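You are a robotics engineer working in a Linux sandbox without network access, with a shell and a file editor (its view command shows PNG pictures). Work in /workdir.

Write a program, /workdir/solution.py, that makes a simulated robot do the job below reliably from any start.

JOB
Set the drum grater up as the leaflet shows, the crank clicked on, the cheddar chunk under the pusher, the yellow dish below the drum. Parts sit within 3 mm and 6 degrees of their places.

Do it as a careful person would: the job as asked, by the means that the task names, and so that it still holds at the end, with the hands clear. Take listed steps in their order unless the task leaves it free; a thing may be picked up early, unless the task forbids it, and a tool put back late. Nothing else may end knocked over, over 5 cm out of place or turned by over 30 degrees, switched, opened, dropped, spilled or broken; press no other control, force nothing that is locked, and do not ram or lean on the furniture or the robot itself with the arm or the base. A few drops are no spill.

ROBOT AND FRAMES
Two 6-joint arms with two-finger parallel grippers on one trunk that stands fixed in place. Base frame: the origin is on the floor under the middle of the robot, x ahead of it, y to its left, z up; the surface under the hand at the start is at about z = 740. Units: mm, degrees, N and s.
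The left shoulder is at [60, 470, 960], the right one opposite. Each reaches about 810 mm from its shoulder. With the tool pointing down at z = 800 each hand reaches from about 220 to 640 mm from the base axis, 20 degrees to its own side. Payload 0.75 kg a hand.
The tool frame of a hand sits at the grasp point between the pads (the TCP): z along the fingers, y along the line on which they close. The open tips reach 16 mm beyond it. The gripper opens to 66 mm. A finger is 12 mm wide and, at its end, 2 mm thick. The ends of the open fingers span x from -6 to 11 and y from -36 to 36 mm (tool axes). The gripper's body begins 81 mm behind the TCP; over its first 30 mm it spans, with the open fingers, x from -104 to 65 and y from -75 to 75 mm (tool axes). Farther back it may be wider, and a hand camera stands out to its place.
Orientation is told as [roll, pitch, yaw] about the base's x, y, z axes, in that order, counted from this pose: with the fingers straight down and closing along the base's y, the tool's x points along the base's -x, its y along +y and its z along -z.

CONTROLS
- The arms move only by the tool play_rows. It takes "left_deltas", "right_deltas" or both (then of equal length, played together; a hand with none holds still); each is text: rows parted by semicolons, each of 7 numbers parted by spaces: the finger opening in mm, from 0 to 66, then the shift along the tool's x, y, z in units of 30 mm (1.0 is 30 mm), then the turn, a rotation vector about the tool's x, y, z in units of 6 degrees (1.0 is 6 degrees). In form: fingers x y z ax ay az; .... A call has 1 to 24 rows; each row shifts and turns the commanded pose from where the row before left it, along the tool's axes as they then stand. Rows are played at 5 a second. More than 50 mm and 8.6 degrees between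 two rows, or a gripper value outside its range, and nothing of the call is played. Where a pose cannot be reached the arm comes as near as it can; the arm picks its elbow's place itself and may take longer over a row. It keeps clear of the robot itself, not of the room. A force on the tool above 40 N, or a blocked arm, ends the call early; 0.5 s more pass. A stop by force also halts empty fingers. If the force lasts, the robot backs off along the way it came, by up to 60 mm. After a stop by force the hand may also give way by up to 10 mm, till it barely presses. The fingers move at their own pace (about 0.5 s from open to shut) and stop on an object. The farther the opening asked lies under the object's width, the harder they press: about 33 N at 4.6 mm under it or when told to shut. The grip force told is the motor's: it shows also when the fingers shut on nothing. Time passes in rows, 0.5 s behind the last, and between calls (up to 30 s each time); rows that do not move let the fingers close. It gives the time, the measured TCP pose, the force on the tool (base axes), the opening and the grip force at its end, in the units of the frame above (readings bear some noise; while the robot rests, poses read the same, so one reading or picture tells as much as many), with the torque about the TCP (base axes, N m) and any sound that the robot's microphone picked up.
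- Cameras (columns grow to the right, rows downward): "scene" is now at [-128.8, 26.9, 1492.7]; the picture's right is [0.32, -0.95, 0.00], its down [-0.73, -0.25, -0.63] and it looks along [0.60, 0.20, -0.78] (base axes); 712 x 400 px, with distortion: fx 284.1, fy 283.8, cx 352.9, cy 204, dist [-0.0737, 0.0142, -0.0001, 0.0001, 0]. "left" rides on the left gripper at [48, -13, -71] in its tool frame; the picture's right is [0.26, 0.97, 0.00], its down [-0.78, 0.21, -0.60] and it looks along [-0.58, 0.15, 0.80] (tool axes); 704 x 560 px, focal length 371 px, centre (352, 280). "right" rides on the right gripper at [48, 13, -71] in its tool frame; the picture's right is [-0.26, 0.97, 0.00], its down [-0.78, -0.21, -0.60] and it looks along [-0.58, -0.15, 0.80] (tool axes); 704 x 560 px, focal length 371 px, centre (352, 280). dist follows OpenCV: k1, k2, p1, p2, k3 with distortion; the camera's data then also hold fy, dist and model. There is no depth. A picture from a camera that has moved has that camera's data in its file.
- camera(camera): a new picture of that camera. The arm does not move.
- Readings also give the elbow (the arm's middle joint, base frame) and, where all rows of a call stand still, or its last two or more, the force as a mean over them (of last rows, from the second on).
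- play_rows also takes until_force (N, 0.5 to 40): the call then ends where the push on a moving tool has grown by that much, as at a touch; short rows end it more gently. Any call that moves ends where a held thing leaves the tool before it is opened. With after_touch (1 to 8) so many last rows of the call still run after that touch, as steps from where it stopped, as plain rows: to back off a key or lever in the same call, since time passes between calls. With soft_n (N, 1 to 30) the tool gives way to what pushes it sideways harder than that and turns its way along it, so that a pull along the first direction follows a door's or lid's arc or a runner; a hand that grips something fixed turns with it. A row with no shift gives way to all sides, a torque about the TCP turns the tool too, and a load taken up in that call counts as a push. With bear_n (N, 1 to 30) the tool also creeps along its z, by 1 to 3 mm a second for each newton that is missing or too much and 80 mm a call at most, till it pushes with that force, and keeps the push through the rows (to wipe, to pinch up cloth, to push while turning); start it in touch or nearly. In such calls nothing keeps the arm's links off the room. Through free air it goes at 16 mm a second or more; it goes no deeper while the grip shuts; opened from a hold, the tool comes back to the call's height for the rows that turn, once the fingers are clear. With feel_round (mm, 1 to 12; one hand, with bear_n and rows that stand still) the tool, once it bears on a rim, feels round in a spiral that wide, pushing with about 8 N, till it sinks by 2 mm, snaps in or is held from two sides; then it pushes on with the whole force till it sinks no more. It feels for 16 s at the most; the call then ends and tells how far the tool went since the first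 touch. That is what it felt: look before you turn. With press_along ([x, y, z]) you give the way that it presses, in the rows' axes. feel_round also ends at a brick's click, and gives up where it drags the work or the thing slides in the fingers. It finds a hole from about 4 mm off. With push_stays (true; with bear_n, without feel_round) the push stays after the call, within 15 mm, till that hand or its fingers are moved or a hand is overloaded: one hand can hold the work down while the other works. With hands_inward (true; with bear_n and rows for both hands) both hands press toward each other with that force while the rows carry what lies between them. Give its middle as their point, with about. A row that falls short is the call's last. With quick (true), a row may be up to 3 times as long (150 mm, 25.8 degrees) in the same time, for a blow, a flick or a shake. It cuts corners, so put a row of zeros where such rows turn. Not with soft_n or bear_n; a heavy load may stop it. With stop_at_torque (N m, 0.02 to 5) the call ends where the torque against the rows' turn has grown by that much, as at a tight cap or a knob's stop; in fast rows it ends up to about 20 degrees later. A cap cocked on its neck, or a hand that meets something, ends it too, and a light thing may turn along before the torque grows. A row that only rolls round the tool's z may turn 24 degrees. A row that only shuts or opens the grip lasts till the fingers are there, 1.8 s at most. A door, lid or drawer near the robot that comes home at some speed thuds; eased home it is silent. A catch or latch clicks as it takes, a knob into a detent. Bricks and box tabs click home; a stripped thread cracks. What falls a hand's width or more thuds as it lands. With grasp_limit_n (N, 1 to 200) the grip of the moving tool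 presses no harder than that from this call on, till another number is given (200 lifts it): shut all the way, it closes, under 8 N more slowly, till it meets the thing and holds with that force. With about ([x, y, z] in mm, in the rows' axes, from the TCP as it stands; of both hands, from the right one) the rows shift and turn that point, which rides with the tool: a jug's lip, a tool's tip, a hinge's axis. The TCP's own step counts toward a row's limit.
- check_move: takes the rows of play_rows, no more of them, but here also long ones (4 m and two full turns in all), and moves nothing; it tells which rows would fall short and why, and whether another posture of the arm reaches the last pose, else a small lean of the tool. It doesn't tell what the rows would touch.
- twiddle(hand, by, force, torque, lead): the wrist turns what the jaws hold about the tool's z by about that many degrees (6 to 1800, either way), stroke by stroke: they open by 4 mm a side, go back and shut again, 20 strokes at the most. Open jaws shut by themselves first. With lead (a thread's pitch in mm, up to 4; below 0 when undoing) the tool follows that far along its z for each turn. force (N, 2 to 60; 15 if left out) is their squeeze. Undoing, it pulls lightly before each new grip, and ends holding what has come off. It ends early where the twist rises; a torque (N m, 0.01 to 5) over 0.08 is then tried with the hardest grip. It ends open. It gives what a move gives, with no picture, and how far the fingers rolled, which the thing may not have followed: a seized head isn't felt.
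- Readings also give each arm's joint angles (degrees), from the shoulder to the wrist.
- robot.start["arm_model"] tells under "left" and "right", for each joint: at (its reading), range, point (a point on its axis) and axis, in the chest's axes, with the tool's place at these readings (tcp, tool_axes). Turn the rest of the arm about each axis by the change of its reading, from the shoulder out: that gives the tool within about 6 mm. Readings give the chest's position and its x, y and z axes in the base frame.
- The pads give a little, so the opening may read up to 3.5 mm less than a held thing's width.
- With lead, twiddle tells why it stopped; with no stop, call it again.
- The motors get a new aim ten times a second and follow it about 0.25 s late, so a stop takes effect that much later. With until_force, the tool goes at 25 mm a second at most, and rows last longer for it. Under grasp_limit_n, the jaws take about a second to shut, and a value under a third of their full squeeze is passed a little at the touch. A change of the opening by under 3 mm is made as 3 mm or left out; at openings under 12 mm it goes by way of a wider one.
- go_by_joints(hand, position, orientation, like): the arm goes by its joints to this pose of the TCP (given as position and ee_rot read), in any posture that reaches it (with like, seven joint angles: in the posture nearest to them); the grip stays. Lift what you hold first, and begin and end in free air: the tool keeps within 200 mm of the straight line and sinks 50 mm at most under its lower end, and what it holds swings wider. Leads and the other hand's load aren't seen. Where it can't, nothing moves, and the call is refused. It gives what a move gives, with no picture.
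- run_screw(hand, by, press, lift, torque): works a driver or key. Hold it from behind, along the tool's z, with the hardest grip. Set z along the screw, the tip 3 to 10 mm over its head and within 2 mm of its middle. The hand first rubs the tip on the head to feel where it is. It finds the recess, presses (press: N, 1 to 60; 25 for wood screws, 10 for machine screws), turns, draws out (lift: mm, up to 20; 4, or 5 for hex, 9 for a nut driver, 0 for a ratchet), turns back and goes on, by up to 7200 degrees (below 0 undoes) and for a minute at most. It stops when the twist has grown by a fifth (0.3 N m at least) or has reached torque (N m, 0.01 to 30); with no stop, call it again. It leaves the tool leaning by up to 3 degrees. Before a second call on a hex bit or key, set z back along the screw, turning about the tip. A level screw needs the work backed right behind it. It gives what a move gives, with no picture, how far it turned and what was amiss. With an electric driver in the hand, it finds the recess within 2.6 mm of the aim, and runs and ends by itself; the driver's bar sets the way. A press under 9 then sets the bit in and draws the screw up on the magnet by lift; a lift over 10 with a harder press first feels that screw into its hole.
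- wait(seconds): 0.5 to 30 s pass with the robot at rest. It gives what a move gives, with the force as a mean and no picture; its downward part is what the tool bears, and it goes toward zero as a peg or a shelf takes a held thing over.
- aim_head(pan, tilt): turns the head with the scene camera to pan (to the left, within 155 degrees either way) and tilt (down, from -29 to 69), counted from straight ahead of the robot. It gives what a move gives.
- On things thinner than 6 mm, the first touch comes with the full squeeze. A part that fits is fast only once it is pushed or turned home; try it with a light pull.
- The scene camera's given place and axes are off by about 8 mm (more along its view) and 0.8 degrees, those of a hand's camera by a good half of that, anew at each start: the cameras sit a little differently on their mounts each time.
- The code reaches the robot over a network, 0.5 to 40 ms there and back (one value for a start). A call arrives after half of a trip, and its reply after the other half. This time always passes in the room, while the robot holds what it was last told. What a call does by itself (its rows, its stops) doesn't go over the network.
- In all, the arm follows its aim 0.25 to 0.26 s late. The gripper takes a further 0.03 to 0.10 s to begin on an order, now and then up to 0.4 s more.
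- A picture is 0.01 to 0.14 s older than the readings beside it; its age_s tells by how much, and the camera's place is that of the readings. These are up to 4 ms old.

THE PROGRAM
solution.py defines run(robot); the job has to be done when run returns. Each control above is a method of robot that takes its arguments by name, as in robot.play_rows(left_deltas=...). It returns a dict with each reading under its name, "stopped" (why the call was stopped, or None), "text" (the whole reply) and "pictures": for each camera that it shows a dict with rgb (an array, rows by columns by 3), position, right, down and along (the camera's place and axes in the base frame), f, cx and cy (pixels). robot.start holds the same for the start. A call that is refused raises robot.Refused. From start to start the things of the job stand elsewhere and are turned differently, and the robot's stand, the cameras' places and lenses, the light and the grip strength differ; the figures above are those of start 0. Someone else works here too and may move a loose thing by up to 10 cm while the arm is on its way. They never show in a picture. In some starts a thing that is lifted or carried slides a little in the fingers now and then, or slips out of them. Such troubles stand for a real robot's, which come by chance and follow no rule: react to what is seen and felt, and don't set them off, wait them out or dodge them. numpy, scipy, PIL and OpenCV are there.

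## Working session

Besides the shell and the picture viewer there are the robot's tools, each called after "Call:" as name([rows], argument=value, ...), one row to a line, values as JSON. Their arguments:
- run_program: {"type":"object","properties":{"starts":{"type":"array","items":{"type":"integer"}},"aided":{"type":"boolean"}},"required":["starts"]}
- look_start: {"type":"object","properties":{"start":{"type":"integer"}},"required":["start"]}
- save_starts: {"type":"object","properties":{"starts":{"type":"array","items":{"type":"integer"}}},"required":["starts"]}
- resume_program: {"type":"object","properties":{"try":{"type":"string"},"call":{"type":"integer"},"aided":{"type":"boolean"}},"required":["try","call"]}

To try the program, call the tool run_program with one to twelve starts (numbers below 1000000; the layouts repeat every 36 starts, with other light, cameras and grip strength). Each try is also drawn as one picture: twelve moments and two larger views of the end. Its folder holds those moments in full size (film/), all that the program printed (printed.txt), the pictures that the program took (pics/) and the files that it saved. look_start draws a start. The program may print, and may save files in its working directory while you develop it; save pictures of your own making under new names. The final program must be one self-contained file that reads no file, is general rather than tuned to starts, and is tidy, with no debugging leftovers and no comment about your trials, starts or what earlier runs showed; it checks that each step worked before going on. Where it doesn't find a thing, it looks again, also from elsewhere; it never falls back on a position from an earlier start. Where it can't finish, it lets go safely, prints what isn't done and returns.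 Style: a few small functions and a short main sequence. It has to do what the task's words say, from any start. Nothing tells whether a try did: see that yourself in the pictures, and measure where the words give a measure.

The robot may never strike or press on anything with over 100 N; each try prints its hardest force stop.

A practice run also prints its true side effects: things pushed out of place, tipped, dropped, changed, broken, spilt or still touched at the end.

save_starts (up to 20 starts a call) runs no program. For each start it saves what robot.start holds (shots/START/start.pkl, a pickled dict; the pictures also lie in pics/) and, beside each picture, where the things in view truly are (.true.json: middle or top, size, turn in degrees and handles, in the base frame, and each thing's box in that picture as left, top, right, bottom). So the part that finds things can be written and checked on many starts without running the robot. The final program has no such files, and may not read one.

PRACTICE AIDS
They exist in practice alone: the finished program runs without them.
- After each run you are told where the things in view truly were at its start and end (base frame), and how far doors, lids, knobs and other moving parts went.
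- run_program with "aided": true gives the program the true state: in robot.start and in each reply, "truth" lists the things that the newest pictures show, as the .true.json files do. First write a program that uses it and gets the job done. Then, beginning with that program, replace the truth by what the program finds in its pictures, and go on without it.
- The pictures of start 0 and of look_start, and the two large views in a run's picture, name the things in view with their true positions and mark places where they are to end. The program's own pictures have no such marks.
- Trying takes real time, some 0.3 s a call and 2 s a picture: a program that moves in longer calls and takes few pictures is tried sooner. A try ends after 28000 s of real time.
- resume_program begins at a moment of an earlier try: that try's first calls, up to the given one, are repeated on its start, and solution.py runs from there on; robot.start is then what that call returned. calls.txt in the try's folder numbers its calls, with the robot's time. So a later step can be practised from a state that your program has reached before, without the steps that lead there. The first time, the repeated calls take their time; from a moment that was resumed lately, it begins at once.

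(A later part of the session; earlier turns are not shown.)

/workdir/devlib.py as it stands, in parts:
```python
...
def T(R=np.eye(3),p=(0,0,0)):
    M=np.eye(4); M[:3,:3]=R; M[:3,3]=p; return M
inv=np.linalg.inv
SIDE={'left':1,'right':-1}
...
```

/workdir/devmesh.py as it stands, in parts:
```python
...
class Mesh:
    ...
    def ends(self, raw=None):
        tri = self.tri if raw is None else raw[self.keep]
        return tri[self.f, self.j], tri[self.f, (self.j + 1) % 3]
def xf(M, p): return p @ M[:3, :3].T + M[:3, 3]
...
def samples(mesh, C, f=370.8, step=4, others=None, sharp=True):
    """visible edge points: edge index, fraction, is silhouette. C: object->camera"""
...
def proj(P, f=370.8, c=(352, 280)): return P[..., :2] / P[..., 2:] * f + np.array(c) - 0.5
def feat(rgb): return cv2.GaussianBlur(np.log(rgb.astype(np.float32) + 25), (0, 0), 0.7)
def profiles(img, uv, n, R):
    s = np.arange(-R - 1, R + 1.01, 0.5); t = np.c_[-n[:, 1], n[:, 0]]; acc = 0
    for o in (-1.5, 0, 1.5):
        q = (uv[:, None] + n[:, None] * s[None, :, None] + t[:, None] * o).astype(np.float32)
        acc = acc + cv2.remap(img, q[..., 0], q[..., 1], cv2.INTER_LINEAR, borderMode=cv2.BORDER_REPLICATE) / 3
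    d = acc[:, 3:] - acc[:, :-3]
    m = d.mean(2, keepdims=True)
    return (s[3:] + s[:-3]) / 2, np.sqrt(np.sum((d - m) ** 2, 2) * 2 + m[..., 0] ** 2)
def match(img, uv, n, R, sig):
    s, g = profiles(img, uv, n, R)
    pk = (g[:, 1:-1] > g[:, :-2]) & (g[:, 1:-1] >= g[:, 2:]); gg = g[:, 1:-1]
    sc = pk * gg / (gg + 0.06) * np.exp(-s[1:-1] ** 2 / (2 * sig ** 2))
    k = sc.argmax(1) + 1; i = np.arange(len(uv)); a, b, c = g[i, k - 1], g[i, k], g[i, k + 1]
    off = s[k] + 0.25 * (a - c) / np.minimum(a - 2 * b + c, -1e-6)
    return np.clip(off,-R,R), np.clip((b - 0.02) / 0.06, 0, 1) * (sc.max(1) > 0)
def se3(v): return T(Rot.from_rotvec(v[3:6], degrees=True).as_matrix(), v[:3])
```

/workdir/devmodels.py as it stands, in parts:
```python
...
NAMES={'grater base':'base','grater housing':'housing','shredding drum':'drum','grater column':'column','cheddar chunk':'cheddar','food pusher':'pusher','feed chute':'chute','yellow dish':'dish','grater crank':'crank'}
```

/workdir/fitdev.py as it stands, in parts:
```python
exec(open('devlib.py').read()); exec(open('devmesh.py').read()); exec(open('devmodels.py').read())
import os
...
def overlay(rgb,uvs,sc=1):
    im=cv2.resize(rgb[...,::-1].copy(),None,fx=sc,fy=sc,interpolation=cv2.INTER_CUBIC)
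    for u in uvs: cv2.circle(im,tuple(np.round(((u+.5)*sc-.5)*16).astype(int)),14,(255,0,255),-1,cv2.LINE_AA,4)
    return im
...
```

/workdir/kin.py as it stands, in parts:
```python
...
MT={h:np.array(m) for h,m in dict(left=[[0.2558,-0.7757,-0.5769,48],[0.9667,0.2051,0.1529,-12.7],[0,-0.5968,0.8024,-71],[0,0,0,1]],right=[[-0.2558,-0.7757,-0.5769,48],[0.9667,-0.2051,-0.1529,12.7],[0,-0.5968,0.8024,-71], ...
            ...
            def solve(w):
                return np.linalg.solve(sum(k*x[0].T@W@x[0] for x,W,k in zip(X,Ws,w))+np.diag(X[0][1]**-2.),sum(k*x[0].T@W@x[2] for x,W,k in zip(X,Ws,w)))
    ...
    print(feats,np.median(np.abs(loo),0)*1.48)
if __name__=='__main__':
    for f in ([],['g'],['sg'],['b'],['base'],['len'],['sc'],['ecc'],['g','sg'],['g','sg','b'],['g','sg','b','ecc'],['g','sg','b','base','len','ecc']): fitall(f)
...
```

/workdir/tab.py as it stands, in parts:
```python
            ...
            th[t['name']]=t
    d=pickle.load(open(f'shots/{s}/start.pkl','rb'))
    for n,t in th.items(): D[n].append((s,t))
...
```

Call:
run_program(starts=[24], aided=true)

```text
start 24: the program ran to its end; ended at 68 s after 63 calls; force stops 0; side effects: none; picture: runs/009_start24/film.png
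truly, at the start (base frame, mm): grater base middle [486.0, 73.0, 760.0], turned -90.0 degrees; grater column middle [524.0, -85.0, 777.0], turned -30.0 degrees; grater housing middle [537.0, 351.0, 790.0], turned -93.0 degrees; shredding drum middle [420.0, 295.0, 795.0], turned 168.0 degrees; cheddar chunk middle [605.0, 114.0, 761.0], turned -37.0 degrees; feed chute middle [290.0, 137.0, 770.0], turned 18.0 degrees; food pusher middle [425.0, -101.0, 773.0], turned -41.0 degrees; yellow dish middle [321.0, 358.0, 761.0], turned 96.0 degrees; grater crank middle [310.0, 2.0, 752.0], turned -155.0 degrees; cinnamon tin middle [435.0, 420.0, 748.0], turned 0.0 degrees; yellow mailer right inner wall middle [391.0, 527.0, 741.0], turned to 0.0 degrees (shut 90.0, open 0.0); yellow mailer right wall top middle [391.0, 559.0, 741.0], turned to 0.0 degrees (shut 90.0, open 0.0); leaflet middle [770.0, 79.0, 873.0], turned -96.0 degrees; yellow mailer right outer wall middle [391.0, 592.0, 741.0], turned to -0.0 degrees (shut 90.0, open 0.0)
truly, at the end (base frame, mm): grater base middle [416.0, 83.0, 760.0], turned -63.0 degrees; grater column middle [524.0, -85.0, 777.0], turned -30.0 degrees; grater housing middle [537.0, 351.0, 790.0], turned -93.0 degrees; shredding drum middle [420.0, 295.0, 795.0], turned 168.0 degrees; feed chute middle [290.0, 137.0, 770.0], turned 18.0 degrees; food pusher middle [425.0, -101.0, 773.0], turned -41.0 degrees; yellow dish middle [321.0, 358.0, 761.0], turned 96.0 degrees; grater crank middle [310.0, 2.0, 752.0], turned -155.0 degrees; leaflet middle [770.0, 79.0, 873.0], turned -96.0 degrees; cinnamon tin middle [435.0, 420.0, 748.0], turned 0.0 degrees
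truly, parts that move: yellow mailer right inner wall turns from 90 (shut) to 0 (open) degrees: 0 at the start, 0 to 0 on the way, 0 at the end; yellow mailer right wall top turns from 90 (shut) to 0 (open) degrees: 0 at the start, 0 to 0 on the way, 0 at the end; yellow mailer right outer wall turns from 90 (shut) to 0 (open) degrees: -0 at the start, -0 to -0 on the way, -0 at the end; yellow mailer right front ear turns from 90 (shut) to 0 (open) degrees: -0 at the start, -0 to -0 on the way, -0 at the end; yellow mailer right back ear turns from 90 (shut) to 0 (open) degrees: 0 at the start, 0 to 0 on the way, 0 at the end
[ 36.85153409  53.34520206   0.          66.24373225  40.23384392
  45.2823262  -78.30830372]
[486.   61.9 798.6]
[493.9  40.8 774.9] [-9.8, 9.7, 9.2]
t: 50.5
left_position: [487.0, 36.4, 774.6]
left_ee_rot: [-1.2, -34.3, -89.9]
left_force: [-10.0, 10.3, 11.7]
left_mean force: [-11.12, 11.17, 11.89]
left_wrist_torque: [-0.03, -0.54, 0.34]
left_finger_gap: 40.6
left_grip_force: 29.5
left_joint angles: [36.7, 53.8, 0.0, 66.1, 39.8, 46.4, -78.3]
left_elbow: [282.0, 304.0, 1088.9]
right_position: [297.9, -350.0, 1045.5]
right_ee_rot: [-0.5, 1.1, -0.3]
right_force: [3.9, 3.0, 1.1]
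right_mean force: [4.16, 3.07, 1.25]
right_wrist_torque: [0.02, -0.03, -0.13]
right_finger_gap: 66.0
right_grip_force: 0.0
right_joint angles: [26.7, -16.6, 0.0, 110.2, 0.1, 87.6, 27.0]
right_elbow: [35.1, -483.0, 1264.9]
left joints allow a turn about the tool's z of: [90.0, -250.0]
chest position: [-0.5, 0.1, 960.0]
chest axes: [[1.0, 0.0, 0.0004], [0.0, 1.0, -0.0002], [-0.0004, 0.0002, 1.0]]
head pan, tilt: [11.4, 57.0]
[486.9  36.6 774.7] [-8.44, 7.18, 4.98] [-0.26, -0.69, 0.26] 40.6 [{'name': 'grater base', 'centre': [487.0, 72.0, 760.0], 'size': [200.0, 104.0, 40.0], 'yaw': -89.0, 'tilt': 0, 'foot_top_z': [740.0, 780.0]}]
[486.8  36.5 774.9] [8.17, -5.63, -3.33] [-0.15, -0.25, -0.06] 40.6 [{'name': 'grater base', 'centre': [487.0, 72.0, 760.0], 'size': [200.0, 104.0, 40.0], 'yaw': -89.0, 'tilt': 0, 'foot_top_z': [740.0, 780.0]}]
[485.7  37.2 775.4] [8.35, -8.03, -9.56] [-0.29, -0.69, 0.25] 40.4 [{'name': 'grater base', 'centre': [486.0, 73.0, 760.0], 'size': [200.0, 104.0, 40.0], 'yaw': -90.0, 'tilt': 0, 'foot_top_z': [740.0, 780.0]}]
[482.9  38.7 775.8] [12.52, -10.8, -13.61] [-0.28, -0.62, -0.04] 40.4 [{'name': 'grater base', 'centre': [484.0, 74.0, 760.0], 'size': [200.0, 104.0, 40.0], 'yaw': -92.0, 'tilt': 0, 'foot_top_z': [740.0, 780.0]}]
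```

```bash
cd /workdir; cat > t.py <<'E'
from fitdev import *
H=pickle.load(open('runs/009_start24/hand.pkl','rb')); ims=[]
for o in H[:6]:
    im=(255*(o['left']['rgb'][::-1,::-1,::-1]/255.)**.5).astype(np.uint8)[100:,100:600].copy(); ims.append(im)
ims2=[cv2.resize((255*(H[i]['right']['rgb'][...,::-1]/255.)**.5).astype(np.uint8),(500,398)) for i in (0,8,2)]
cv2.imwrite('v/a.png',np.vstack([np.hstack(ims[:3]),np.hstack(ims[3:]),np.hstack(ims2)]))
E
python3 t.py
```

```text
(no output)
```

View /workdir/v/a.png

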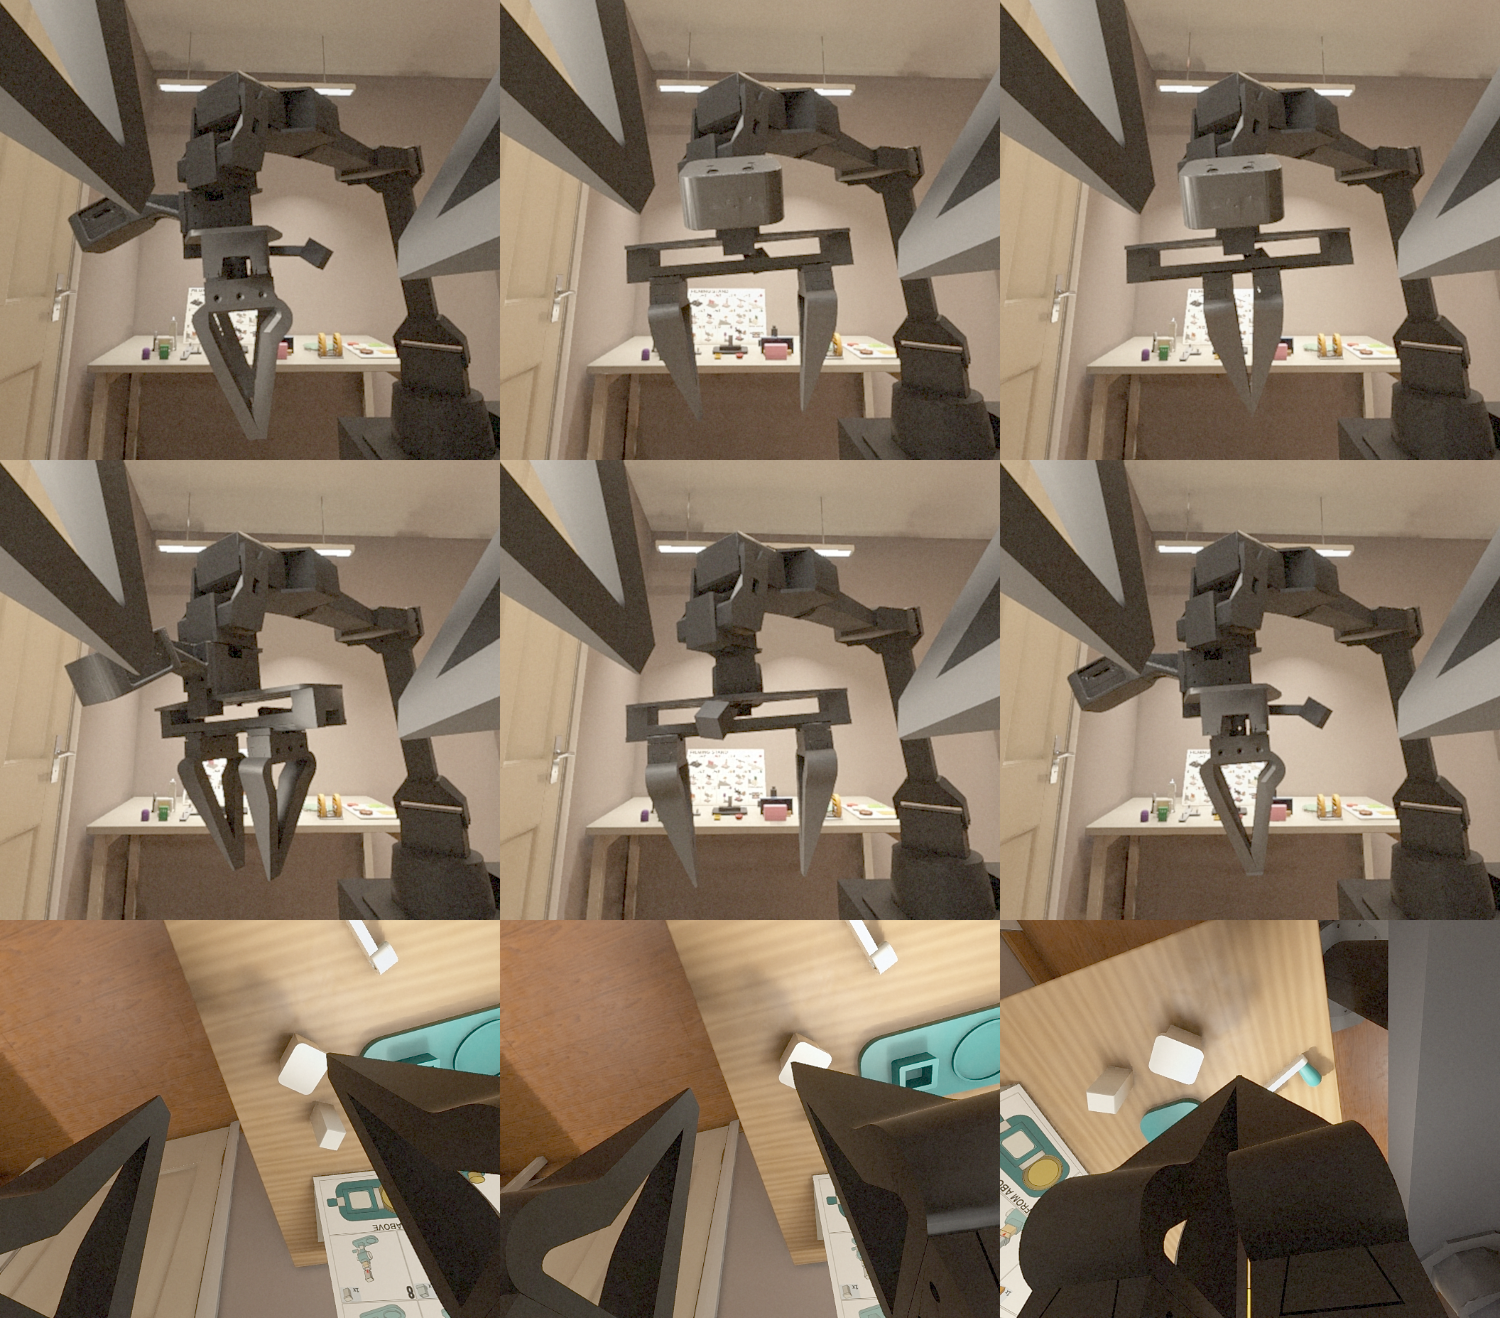

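```bash
cd /workdir; python3 - <<'E'
s=open('devmesh.py').read()
s=s.replace("cv2.GaussianBlur(np.log(rgb.astype(np.float32) + 25), (0, 0), 0.7)","cv2.GaussianBlur(rgb.astype(np.float32), (0, 0), 0.7)")
s=s.replace("d = acc[:, 3:] - acc[:, :-3]\n","d = (acc[:, 3:] - acc[:, :-3]) / (acc.mean(1, keepdims=True) + 25)\n")
open('devmesh.py','w').write(s)
E
python3 ba.py "[(3,1.5)]*10" | tail -10
cat > fing.py <<'E'
from kin import *
def wedge(secs):
    v=np.array([[[x1,y0,z],[x1,y1,z],[x0,y1,z],[x0,y0,z]] for x0,x1,y0,y1,z in secs],float); w=np.roll(v,-1,1)
    s=np.concatenate([np.stack([v[:-1],w[:-1],w[1:]],2),np.stack([v[:-1],w[1:],v[1:]],2)]).reshape(-1,3,3)
    return np.concatenate([s,v[0][[[0,2,1],[0,3,2]]],v[-1][[[0,1,2],[0,2,3]]]])
def fingers(p,g):
    a=wedge([(p['bx0'],p['bx1'],p['by0'],p['by1'],-50),(p['mx0'],p['mx1'],p['my0'],p['my1'],-20),(p['tx0'],p['tx1'],p['ty0'],p['ty1'],p['tz'])])+[0,g/2*p['k'],0]
    return [a,(a*[1,-1,1])[:,::-1]]
FP=dict(bx0=-22,bx1=27,by0=2,by1=22,mx0=-15,mx1=17,my0=1,my1=13,tx0=-6,tx1=6,ty0=0,ty1=2,tz=16,k=1)
if __name__=='__main__':
    V=[];K={}
    for s in range(36):
        d=pickle.load(open(f'shots/{s}/start.pkl','rb'))
        for h in SIDE: V.append(((s,h),d['pictures'][h]['rgb'],d[h+'_finger_gap'])); K[s,h]=inv(MT[h])
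    for i,o in enumerate(pickle.load(open('runs/009_start24/hand.pkl','rb'))):
        for h in SIDE:
            if (i>5 or h=='right') and o['r'][h+'_finger_gap']>15: V.append(((24,h),o[h]['rgb'],o['r'][h+'_finger_gap']))
    keys=list(K); pk=list(FP); N=len(keys)*6+len(pk); X=np.zeros((len(keys),6)); ims={}
    for R,sig in [(40,25)]*4+[(24,12)]*4+[(12,6)]*4+[(5,2.5)]*6:
        H=np.zeros((N,N)); g=np.zeros(N); qs=[]
        for vi,(k,rgb,gap) in enumerate(V):
            m=Mesh(fingers(FP,gap)); C=se3(X[keys.index(k)])@K[k]; img=feat(rgb)
            e,t,sil=samples(m,C,step=6,sharp=False); a,b=m.ends(); P=a[e]+(b-a)[e]*t[:,None]; uv=proj(xf(C,P)); dd=proj(xf(C,P+(b-a)[e]*.001))-uv; dd/=np.linalg.norm(dd,axis=1)[:,None]; nn=np.c_[-dd[:,1],dd[:,0]]
            ok=(uv[:,0]>3)&(uv[:,0]<700)&(uv[:,1]<556)&(P[:,2]>-42); e,t,P,uv,nn=e[ok],t[ok],P[ok],uv[ok],nn[ok]
            off,w=match(img,uv,nn,R,sig); d=lambda Q:np.sum((proj(Q)-uv)*nn,1)/.01
            J=[d(xf(se3(np.eye(6)[j]*.01)@C,P)) for j in range(6)]; i=keys.index(k); idx=list(range(i*6,i*6+6))+list(range(N-len(pk),N))
            for a in pk:
                p=dict(FP); p[a]+=.01; A,B=m.ends(np.concatenate(fingers(p,gap))); J.append(d(xf(C,A[e]+(B-A)[e]*t[:,None])))
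            J=np.stack(J,1); ww=w/(1+(off/(sig*.4))**2)/10; H[np.ix_(idx,idx)]+=J.T@(J*ww[:,None]); g[idx]+=J.T@(ww*off); qs.append(np.mean(abs(off)<1)); ims[vi]=(rgb,uv)
        pr=np.r_[np.tile(np.array([4,4,4,.3,.3,.3])**-2.,len(keys)),np.full(len(pk),3.)]; pr[N-len(pk)+pk.index('k')]=1e9; g[:N-len(pk)]-=pr[:N-len(pk)]*X.ravel()
        x=np.linalg.solve(H+np.diag(pr),g); X+=x[:N-len(pk)].reshape(-1,6)
        for j,a in enumerate(pk): FP[a]=round(float(FP[a]+x[N-len(pk)+j]),2)
    print(np.mean(qs),FP); print(X.mean(0),X.std(0))
    for s in (24,15,12):
        for h in SIDE: print(s,h,-X[keys.index((s,h))])
    cv2.imwrite('v/a.png',np.vstack([np.hstack([overlay((255*(ims[i][0]/255.)**.6).astype(np.uint8),ims[i][1])[100:] for i in r]) for r in ((0,3),(len(V)-5,len(V)-8))]))
E
python3 fing.py
```

```text
3 {'drum': 0.58, 'base': 0.77, 'cheddar': 0.67, 'chute': 0.69, 'column': 0.61, 'pusher': 0.76, 'housing': 0.75, 'crank': 0.8, 'dish': 0.68}
base {'r': 29.8, 't': 15.76, 'ro': 40.15, 'ri': 36.56, 'rh': 16.78, 'rx': -50.05, 'sx': 22.14, 'sy': 20.17, 'sr': 3.63, 'ix': 15.2, 'iy': 13.23, 'cx': 40.07}
housing {'R': 32.89, 'Ri': 28.39, 'h': 8.39, 'az': 54.98, 'cx': 24.84, 'cy': 20.8, 'cr': 2.7, 'ix': 20.92, 'iy': 16.77, 'co': 0.22, 'sx': 20.84, 'sy': 19.01, 'sr': 2.6, 'so': -0.03}
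drum {'r0': 27.72, 'z0': 14.76, 'r1': 27.8, 'z1': 84.18, 'r2': 27.92, 'z2': 90.44, 'ch': 1.65, 'rb': 7.36, 'z3': 95.91, 'hx': 4.77, 'hy': 4.65}
column {'c': 1.05}
cheddar {'x': 18.36, 'y': 14.21}
pusher {'x': 20.19, 'y': 16.05, 'z': 56.16, 'r': 7.35}
chute {'jx': 25.56, 'jy': 21.71, 'r': 3.06, 'z': 11.76, 'x': 24.43, 'y': 20.44, 'r2': 2.73, 'ix': 21.16, 'iy': 17.18, 'z2': 12.12}
dish {'r0': 34.08, 'r1': 43.09, 'r2': 41.66, 'r3': 32.31, 'z': 4.68}
crank {'d': 15.0, 's': 5.41, 's2': 5.66, 'hx': 12.09, 'hy': 12.09, 'hr': 7.98, 'hz': 18.91, 'L': 68.23, 'e': 10.27, 'w': 9.08, 'wr': 8.48, 'a0': -0.09, 'a1': 9.03, 'k0': 8.35, 'k1': 11.4, 'kz': 40.26, 'k2': 8.08}
0.8834762110891344 {'bx0': -27.17, 'bx1': 19.46, 'by0': 6.79, 'by1': 38.7, 'mx0': -16.45, 'mx1': 15.35, 'my0': 3.8, 'my1': 19.14, 'tx0': -2.58, 'tx1': 7.34, 'ty0': -0.02, 'ty1': 1.9, 'tz': 19.46, 'k': 1.0}
[ 0.27  0.46 -0.21 -0.   -0.02  0.02] [2.43 3.2  5.39 0.14 0.14 0.29]
24 left [ 4.6  -3.9   5.68 -0.06 -0.09 -0.26]
24 right [ 2.11 -2.85 -2.93  0.18  0.07  0.36]
15 left [-5.46 -2.53  5.84 -0.03 -0.06  0.51]
15 right [ 3.69 -4.04 -3.16  0.14 -0.31  0.55]
12 left [-0.55  3.61 -3.15  0.05 -0.05  0.06]
12 right [ 2.31  5.35 -2.3  -0.13  0.11  0.01]
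```

View /workdir/v/a.png

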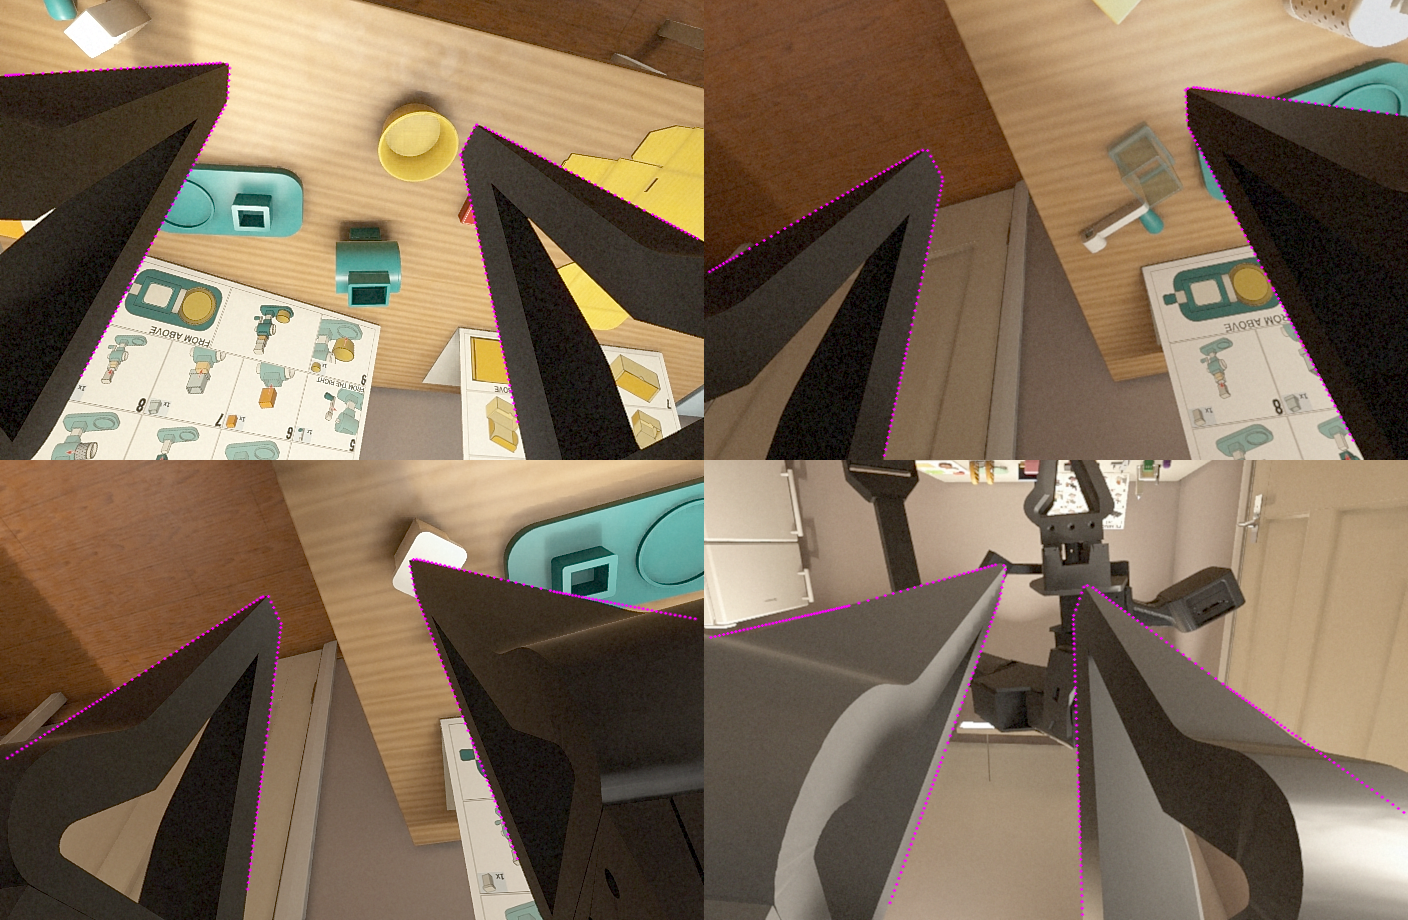

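```bash
cd /workdir; python3 - <<'E'
s=open('fing.py').read()
s=s.replace("FP=dict(bx0=-22,bx1=27,by0=2,by1=22,mx0=-15,mx1=17,my0=1,my1=13,tx0=-6,tx1=6,ty0=0,ty1=2,tz=16,k=1)",
"FP={'bx0': -26, 'bx1': 22, 'by0': 5, 'by1': 33, 'mx0': -15.5, 'mx1': 15.35, 'my0': 3, 'my1': 17.5, 'tx0': -2.58, 'tx1': 7.34, 'ty0': -0.02, 'ty1': 1.9, 'tz': 17.5, 'k': 1.0}")
s=s.replace("    for R,sig in [(40,25)]*4+[(24,12)]*4+[(12,6)]*4+[(5,2.5)]*6:","""    KIN={(24,'left'):[5.57,-1.36,1.97,0.21,-0.25,-0.24],(24,'right'):[1.44,-1.3,-6.22,0.28,0.27,0.2],(15,'left'):[-5.43,-1.02,2.33,0.22,0.17,0.27],(15,'right'):[2.89,-4.07,-4.83,0.04,-0.18,-0.23],(12,'left'):[4.53,2.35,9.18,0.23,0.1,-0.03],(12,'right'):[-0.87,3.84,7.89,-0.19,0.09,0.04]}
    G=np.stack(np.meshgrid(*[np.arange(-12,12.1,1.)]*3),-1).reshape(-1,3)
    for k,rgb,gap in V[:72]:
        m=Mesh(fingers(FP,gap)); C=K[k]; e,t,sil=samples(m,C,step=10,sharp=False); a,b=m.ends(); P=a[e]+(b-a)[e]*t[:,None]; P=xf(C,P[P[:,2]>-25])
        im=cv2.GaussianBlur(np.log(rgb.max(2).astype(np.float32)+25),(0,0),2.5); g=np.hypot(cv2.Sobel(im,cv2.CV_32F,1,0),cv2.Sobel(im,cv2.CV_32F,0,1)); g=g/(g+.5)*(cv2.erode(rgb.max(2),np.ones((9,9)))<110)
        uv=proj(P[None]+G[:,None]).round().astype(int); S=g[np.clip(uv[...,1],0,559),np.clip(uv[...,0],0,703)].mean(1); X[keys.index(k),:3]=G[S.argmax()]
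    for R,sig in [(12,6)]*8+[(5,2.5)]*10:""")
s=s.replace("        x=np.linalg.solve(H+np.diag(pr),g)","""        for k,v in KIN.items():
            i=keys.index(k)*6; w=np.array([.7,.7,.7,.2,.2,.2])**-2; pr[i:i+6]+=w; g[i:i+6]+=w*(-np.array(v)-X[i//6])
        x=np.linalg.solve(H+np.diag(pr),g)""").replace("np.full(len(pk),3.)","np.full(len(pk),.3)").replace("print(np.mean(qs),FP)","print(np.mean(qs),np.sort(qs)[:8],FP)")
open('fing.py','w').write(s)
E
python3 fing.py
```

```text
0.9823688470492277 [0.68 0.79 0.92 0.95 0.95 0.96 0.97 0.97] {'bx0': -25.05, 'bx1': 21.81, 'by0': 6.4, 'by1': 30.03, 'mx0': -14.36, 'mx1': 15.54, 'my0': 3.45, 'my1': 17.61, 'tx0': -1.72, 'tx1': 8.25, 'ty0': 0.01, 'ty1': 1.73, 'tz': 16.18, 'k': 1.0}
[ 0.27 -0.23  0.19 -0.   -0.   -0.04] [2.77 2.68 5.18 0.17 0.13 0.27]
24 left [ 4.94 -2.25  2.35  0.13 -0.16 -0.25]
24 right [ 1.82 -1.3  -6.2   0.31  0.12  0.38]
15 left [-5.43 -1.03  2.64  0.1   0.05  0.46]
15 right [ 2.81 -3.85 -5.43 -0.01 -0.15 -0.15]
12 left [ 3.56  2.21  9.54  0.11  0.12 -0.14]
12 right [-1.32  3.9   7.67 -0.21 -0.01  0.16]
```

```bash
cd /workdir; df -h . | tail -1; cat > t.py <<'E'
from fitdev import *
import glob
seen={}
for s in range(36):
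    for c in ('scene','left','right'):
        for t in json.load(open(f'shots/{s}/pics/000_{c}.true.json'))['things']:
            if t['name'] not in NAMES and 'mailer ' not in t['name'] and 'tin' not in t['name']: seen[s,t['name']]=t
for k,t in seen.items(): print(k,t['centre'],t.get('size'),t.get('yaw'),t.get('tilt'),t.get('foot_top_z'))
for s in (24,12):
    prev=None
    for i,o in enumerate(pickle.load(open(f'runs/008_start{s}/tour.pkl','rb'))):
        c=[t['centre'] for t in o['truth'] if 'housing' in t['name']]
        if i<9: print(s,i,o['n'],o['r']['t'],o['r']['left_position'],c)
D=pickle.load(open('D.pkl','rb')); OB=pickle.load(open('OB.pkl','rb')); ims=[]
V=[]
for o in D:
    for k in o['keys']:
        if k[1]=='base':
            for nm,p in (('ring',[-50,0,18]),('sock',[40,0,40])):
                P=xf(o['C']@OB[k]['W'],np.array(p,float)); uv=proj(P)
                if 100<uv[0]<600 and 70<uv[1]<170 and P[2]>0: V.append((P[2],nm,o,uv))
for nm in ('ring','sock'):
  for z,n,o,uv in sorted([v for v in V if v[1]==nm],key=lambda v:v[0])[:3]:
    sc=240/((48 if nm=='ring' else 34)*370/z); im=cv2.warpAffine(o['pic']['rgb'][...,::-1].copy(),np.array([[-sc,0,240+sc*uv[0]],[0,-sc,200+sc*uv[1]]]),(480,400),flags=cv2.INTER_CUBIC); ims.append((255*(im/255.)**.6).astype(np.uint8))
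cv2.imwrite('v/a.png',np.vstack([np.hstack(ims[:3]),np.hstack(ims[3:])]))
E
python3 t.py; ls -la --time-style=full-iso runs/008_start*/ | grep -E "printed|solution|film.png"
```

```text
/dev/vda        252G  2.0G   80G   3% /
(2, 'leaflet') [750.0, 62.0, 873.0] [420.0, 193.0, 265.0] -95.0 0 [740.0, 1005.0]
(7, 'leaflet') [758.0, 66.0, 873.0] [420.0, 193.0, 265.0] -90.0 0 [740.0, 1005.0]
(14, 'leaflet') [692.0, -115.0, 873.0] [420.0, 193.0, 265.0] -93.0 0 [740.0, 1005.0]
(18, 'yellow mailer') [391.0, 660.0, 741.0] [176.0, 108.0, 3.0] -90.0 0 [740.0, 743.0]
(23, 'leaflet') [709.0, -31.0, 873.0] [420.0, 193.0, 265.0] -86.0 0 [740.0, 1005.0]
(24, 'leaflet') [770.0, 79.0, 873.0] [420.0, 193.0, 265.0] -96.0 0 [740.0, 1005.0]
(25, 'leaflet') [698.0, 100.0, 873.0] [420.0, 193.0, 265.0] -94.0 0 [740.0, 1005.0]
(26, 'leaflet') [713.0, 35.0, 873.0] [420.0, 193.0, 265.0] -84.0 0 [740.0, 1005.0]
(29, 'leaflet') [741.0, 37.0, 873.0] [420.0, 193.0, 265.0] -78.0 0 [740.0, 1005.0]
(31, 'leaflet') [752.0, 108.0, 873.0] [420.0, 193.0, 265.0] -106.0 0 [740.0, 1005.0]
24 0 all 3.4 [301.2, 398.7, 1055.6] [[537.0, 351.0, 790.0]]
24 1 base 9.5 [369.4, 160.7, 919.0] [[537.0, 351.0, 790.0]]
24 2 base 23.8 [496.5, 161.7, 872.2] [[537.0, 351.0, 790.0]]
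24 3 base 31.9 [450.8, 82.2, 952.1] [[537.0, 351.0, 790.0]]
24 4 base 38.7 [419.0, 163.6, 893.8] [[537.0, 351.0, 790.0]]
24 5 column 46.4 [469.3, -42.9, 867.0] [[537.0, 351.0, 790.0]]
24 6 column 53.5 [506.4, -13.8, 874.7] [[537.0, 351.0, 790.0]]
24 7 housing 58.8 [542.6, 394.9, 878.8] [[537.0, 351.0, 790.0]]
24 8 housing 66.7 [500.3, 326.2, 867.3] [[517.0, 437.0, 790.0]]
12 0 all 2.9 [300.2, 399.9, 1055.6] [[572.0, 319.0, 790.0]]
12 1 base 8.4 [521.8, 213.1, 927.3] [[572.0, 319.0, 790.0]]
12 2 base 11.4 [469.0, 144.1, 923.7] [[572.0, 319.0, 790.0]]
12 3 base 19.3 [428.6, 77.3, 878.9] [[572.0, 319.0, 790.0]]
12 4 base 38.3 [539.4, 214.2, 862.7] [[572.0, 319.0, 790.0]]
12 5 column 47.0 [309.8, 25.7, 876.1] [[572.0, 319.0, 790.0]]
12 6 column 57.3 [258.8, 51.7, 876.1] [[572.0, 319.0, 790.0]]
12 7 housing 65.8 [545.8, 315.3, 879.6] [[604.0, 392.0, 790.0]]
12 8 housing 74.5 [512.6, 301.0, 881.9] [[604.0, 392.0, 790.0]]
-rw-r--r--  1 agent agent  1341102 1970-01-01 00:00:00.000000000 +0000 film.png
-rw-r--r--  1 agent agent        3 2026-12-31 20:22:31.577865275 +0000 printed.txt
-rw-r--r--  1 agent agent    13770 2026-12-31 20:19:05.668682139 +0000 solution.py
-rw-r--r--  1 agent agent  1487643 1970-01-01 00:00:00.000000000 +0000 film.png
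-rw-r--r--  1 agent agent        3 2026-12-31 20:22:02.573863889 +0000 printed.txt
-rw-r--r--  1 agent agent    13770 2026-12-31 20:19:06.270008515 +0000 solution.py
-rw-r--r--  1 agent agent  1348570 1970-01-01 00:00:00.000000000 +0000 film.png
-rw-r--r--  1 agent agent        3 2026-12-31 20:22:00.509863790 +0000 printed.txt
-rw-r--r--  1 agent agent    13770 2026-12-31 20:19:05.538096294 +0000 solution.py
```

View /workdir/v/a.png

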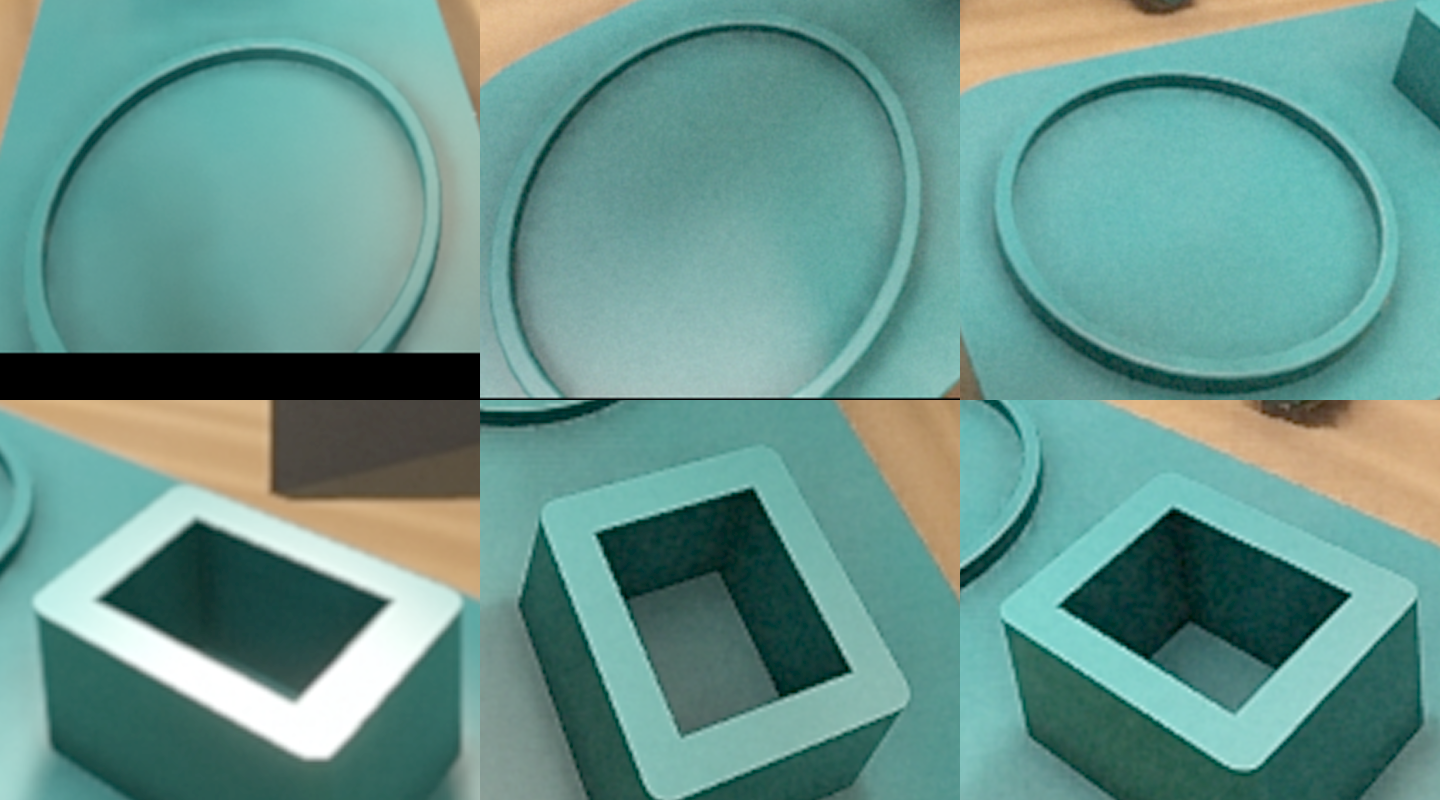

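```bash
cd /workdir; ls; wc -l *.py; cat par.json; ls runs shots | head -60
```

```text
D.pkl
OB.pkl
ba.py
devarm.py
devlib.py
devmesh.py
devmodels.py
fing.py
fitdev.py
kin.py
ov.py
p_fric.py
p_hand.py
p_tour.py
par.json
pics
runs
shots
solution.py
start0
t.py
tab.py
up.py
v
   59 ba.py
   22 devarm.py
   43 devlib.py
   81 devmesh.py
   24 devmodels.py
   44 fing.py
   48 fitdev.py
   50 kin.py
   10 ov.py
   17 p_fric.py
   23 p_hand.py
   34 p_tour.py
  169 solution.py
   25 t.py
   15 tab.py
   14 up.py
  678 total
{"base": {"r": 29.8, "t": 15.76, "ro": 40.15, "ri": 36.56, "rh": 16.78, "rx": -50.05, "sx": 22.14, "sy": 20.17, "sr": 3.63, "ix": 15.2, "iy": 13.23, "cx": 40.07}, "housing": {"R": 32.89, "Ri": 28.39, "h": 8.39, "az": 54.98, "cx": 24.84, "cy": 20.8, "cr": 2.7, "ix": 20.92, "iy": 16.77, "co": 0.22, "sx": 20.84, "sy": 19.01, "sr": 2.6, "so": -0.03}, "drum": {"r0": 27.72, "z0": 14.76, "r1": 27.8, "z1": 84.18, "r2": 27.92, "z2": 90.44, "ch": 1.65, "rb": 7.36, "z3": 95.91, "hx": 4.77, "hy": 4.65}, "column": {"c": 1.05}, "cheddar": {"x": 18.36, "y": 14.21}, "pusher": {"x": 20.19, "y": 16.05, "z": 56.16, "r": 7.35}, "chute": {"jx": 25.56, "jy": 21.71, "r": 3.06, "z": 11.76, "x": 24.43, "y": 20.44, "r2": 2.73, "ix": 21.16, "iy": 17.18, "z2": 12.12}, "dish": {"r0": 34.08, "r1": 43.09, "r2": 41.66, "r3": 32.31, "z": 4.68}, "crank": {"d": 15.0, "s": 5.41, "s2": 5.66, "hx": 12.09, "hy": 12.09, "hr": 7.98, "hz": 18.91, "L": 68.23, "e": 10.27, "w": 9.08, "wr": 8.48, "a0": -0.09, "a1": 9.03, "k0": 8.35, "k1": 11.4, "kz": 40.26, "k2": 8.08}}runs:
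002_start1
004_start0
005_start0
006_start0
007_start4
008_start12
008_start15
008_start24
009_start24

shots:
0
1
10
11
12
13
14
15
16
17
18
19
2
20
21
22
23
24
25
26
27
28
29
3
30
31
32
33
34
35
4
5
6
7
8
9
```

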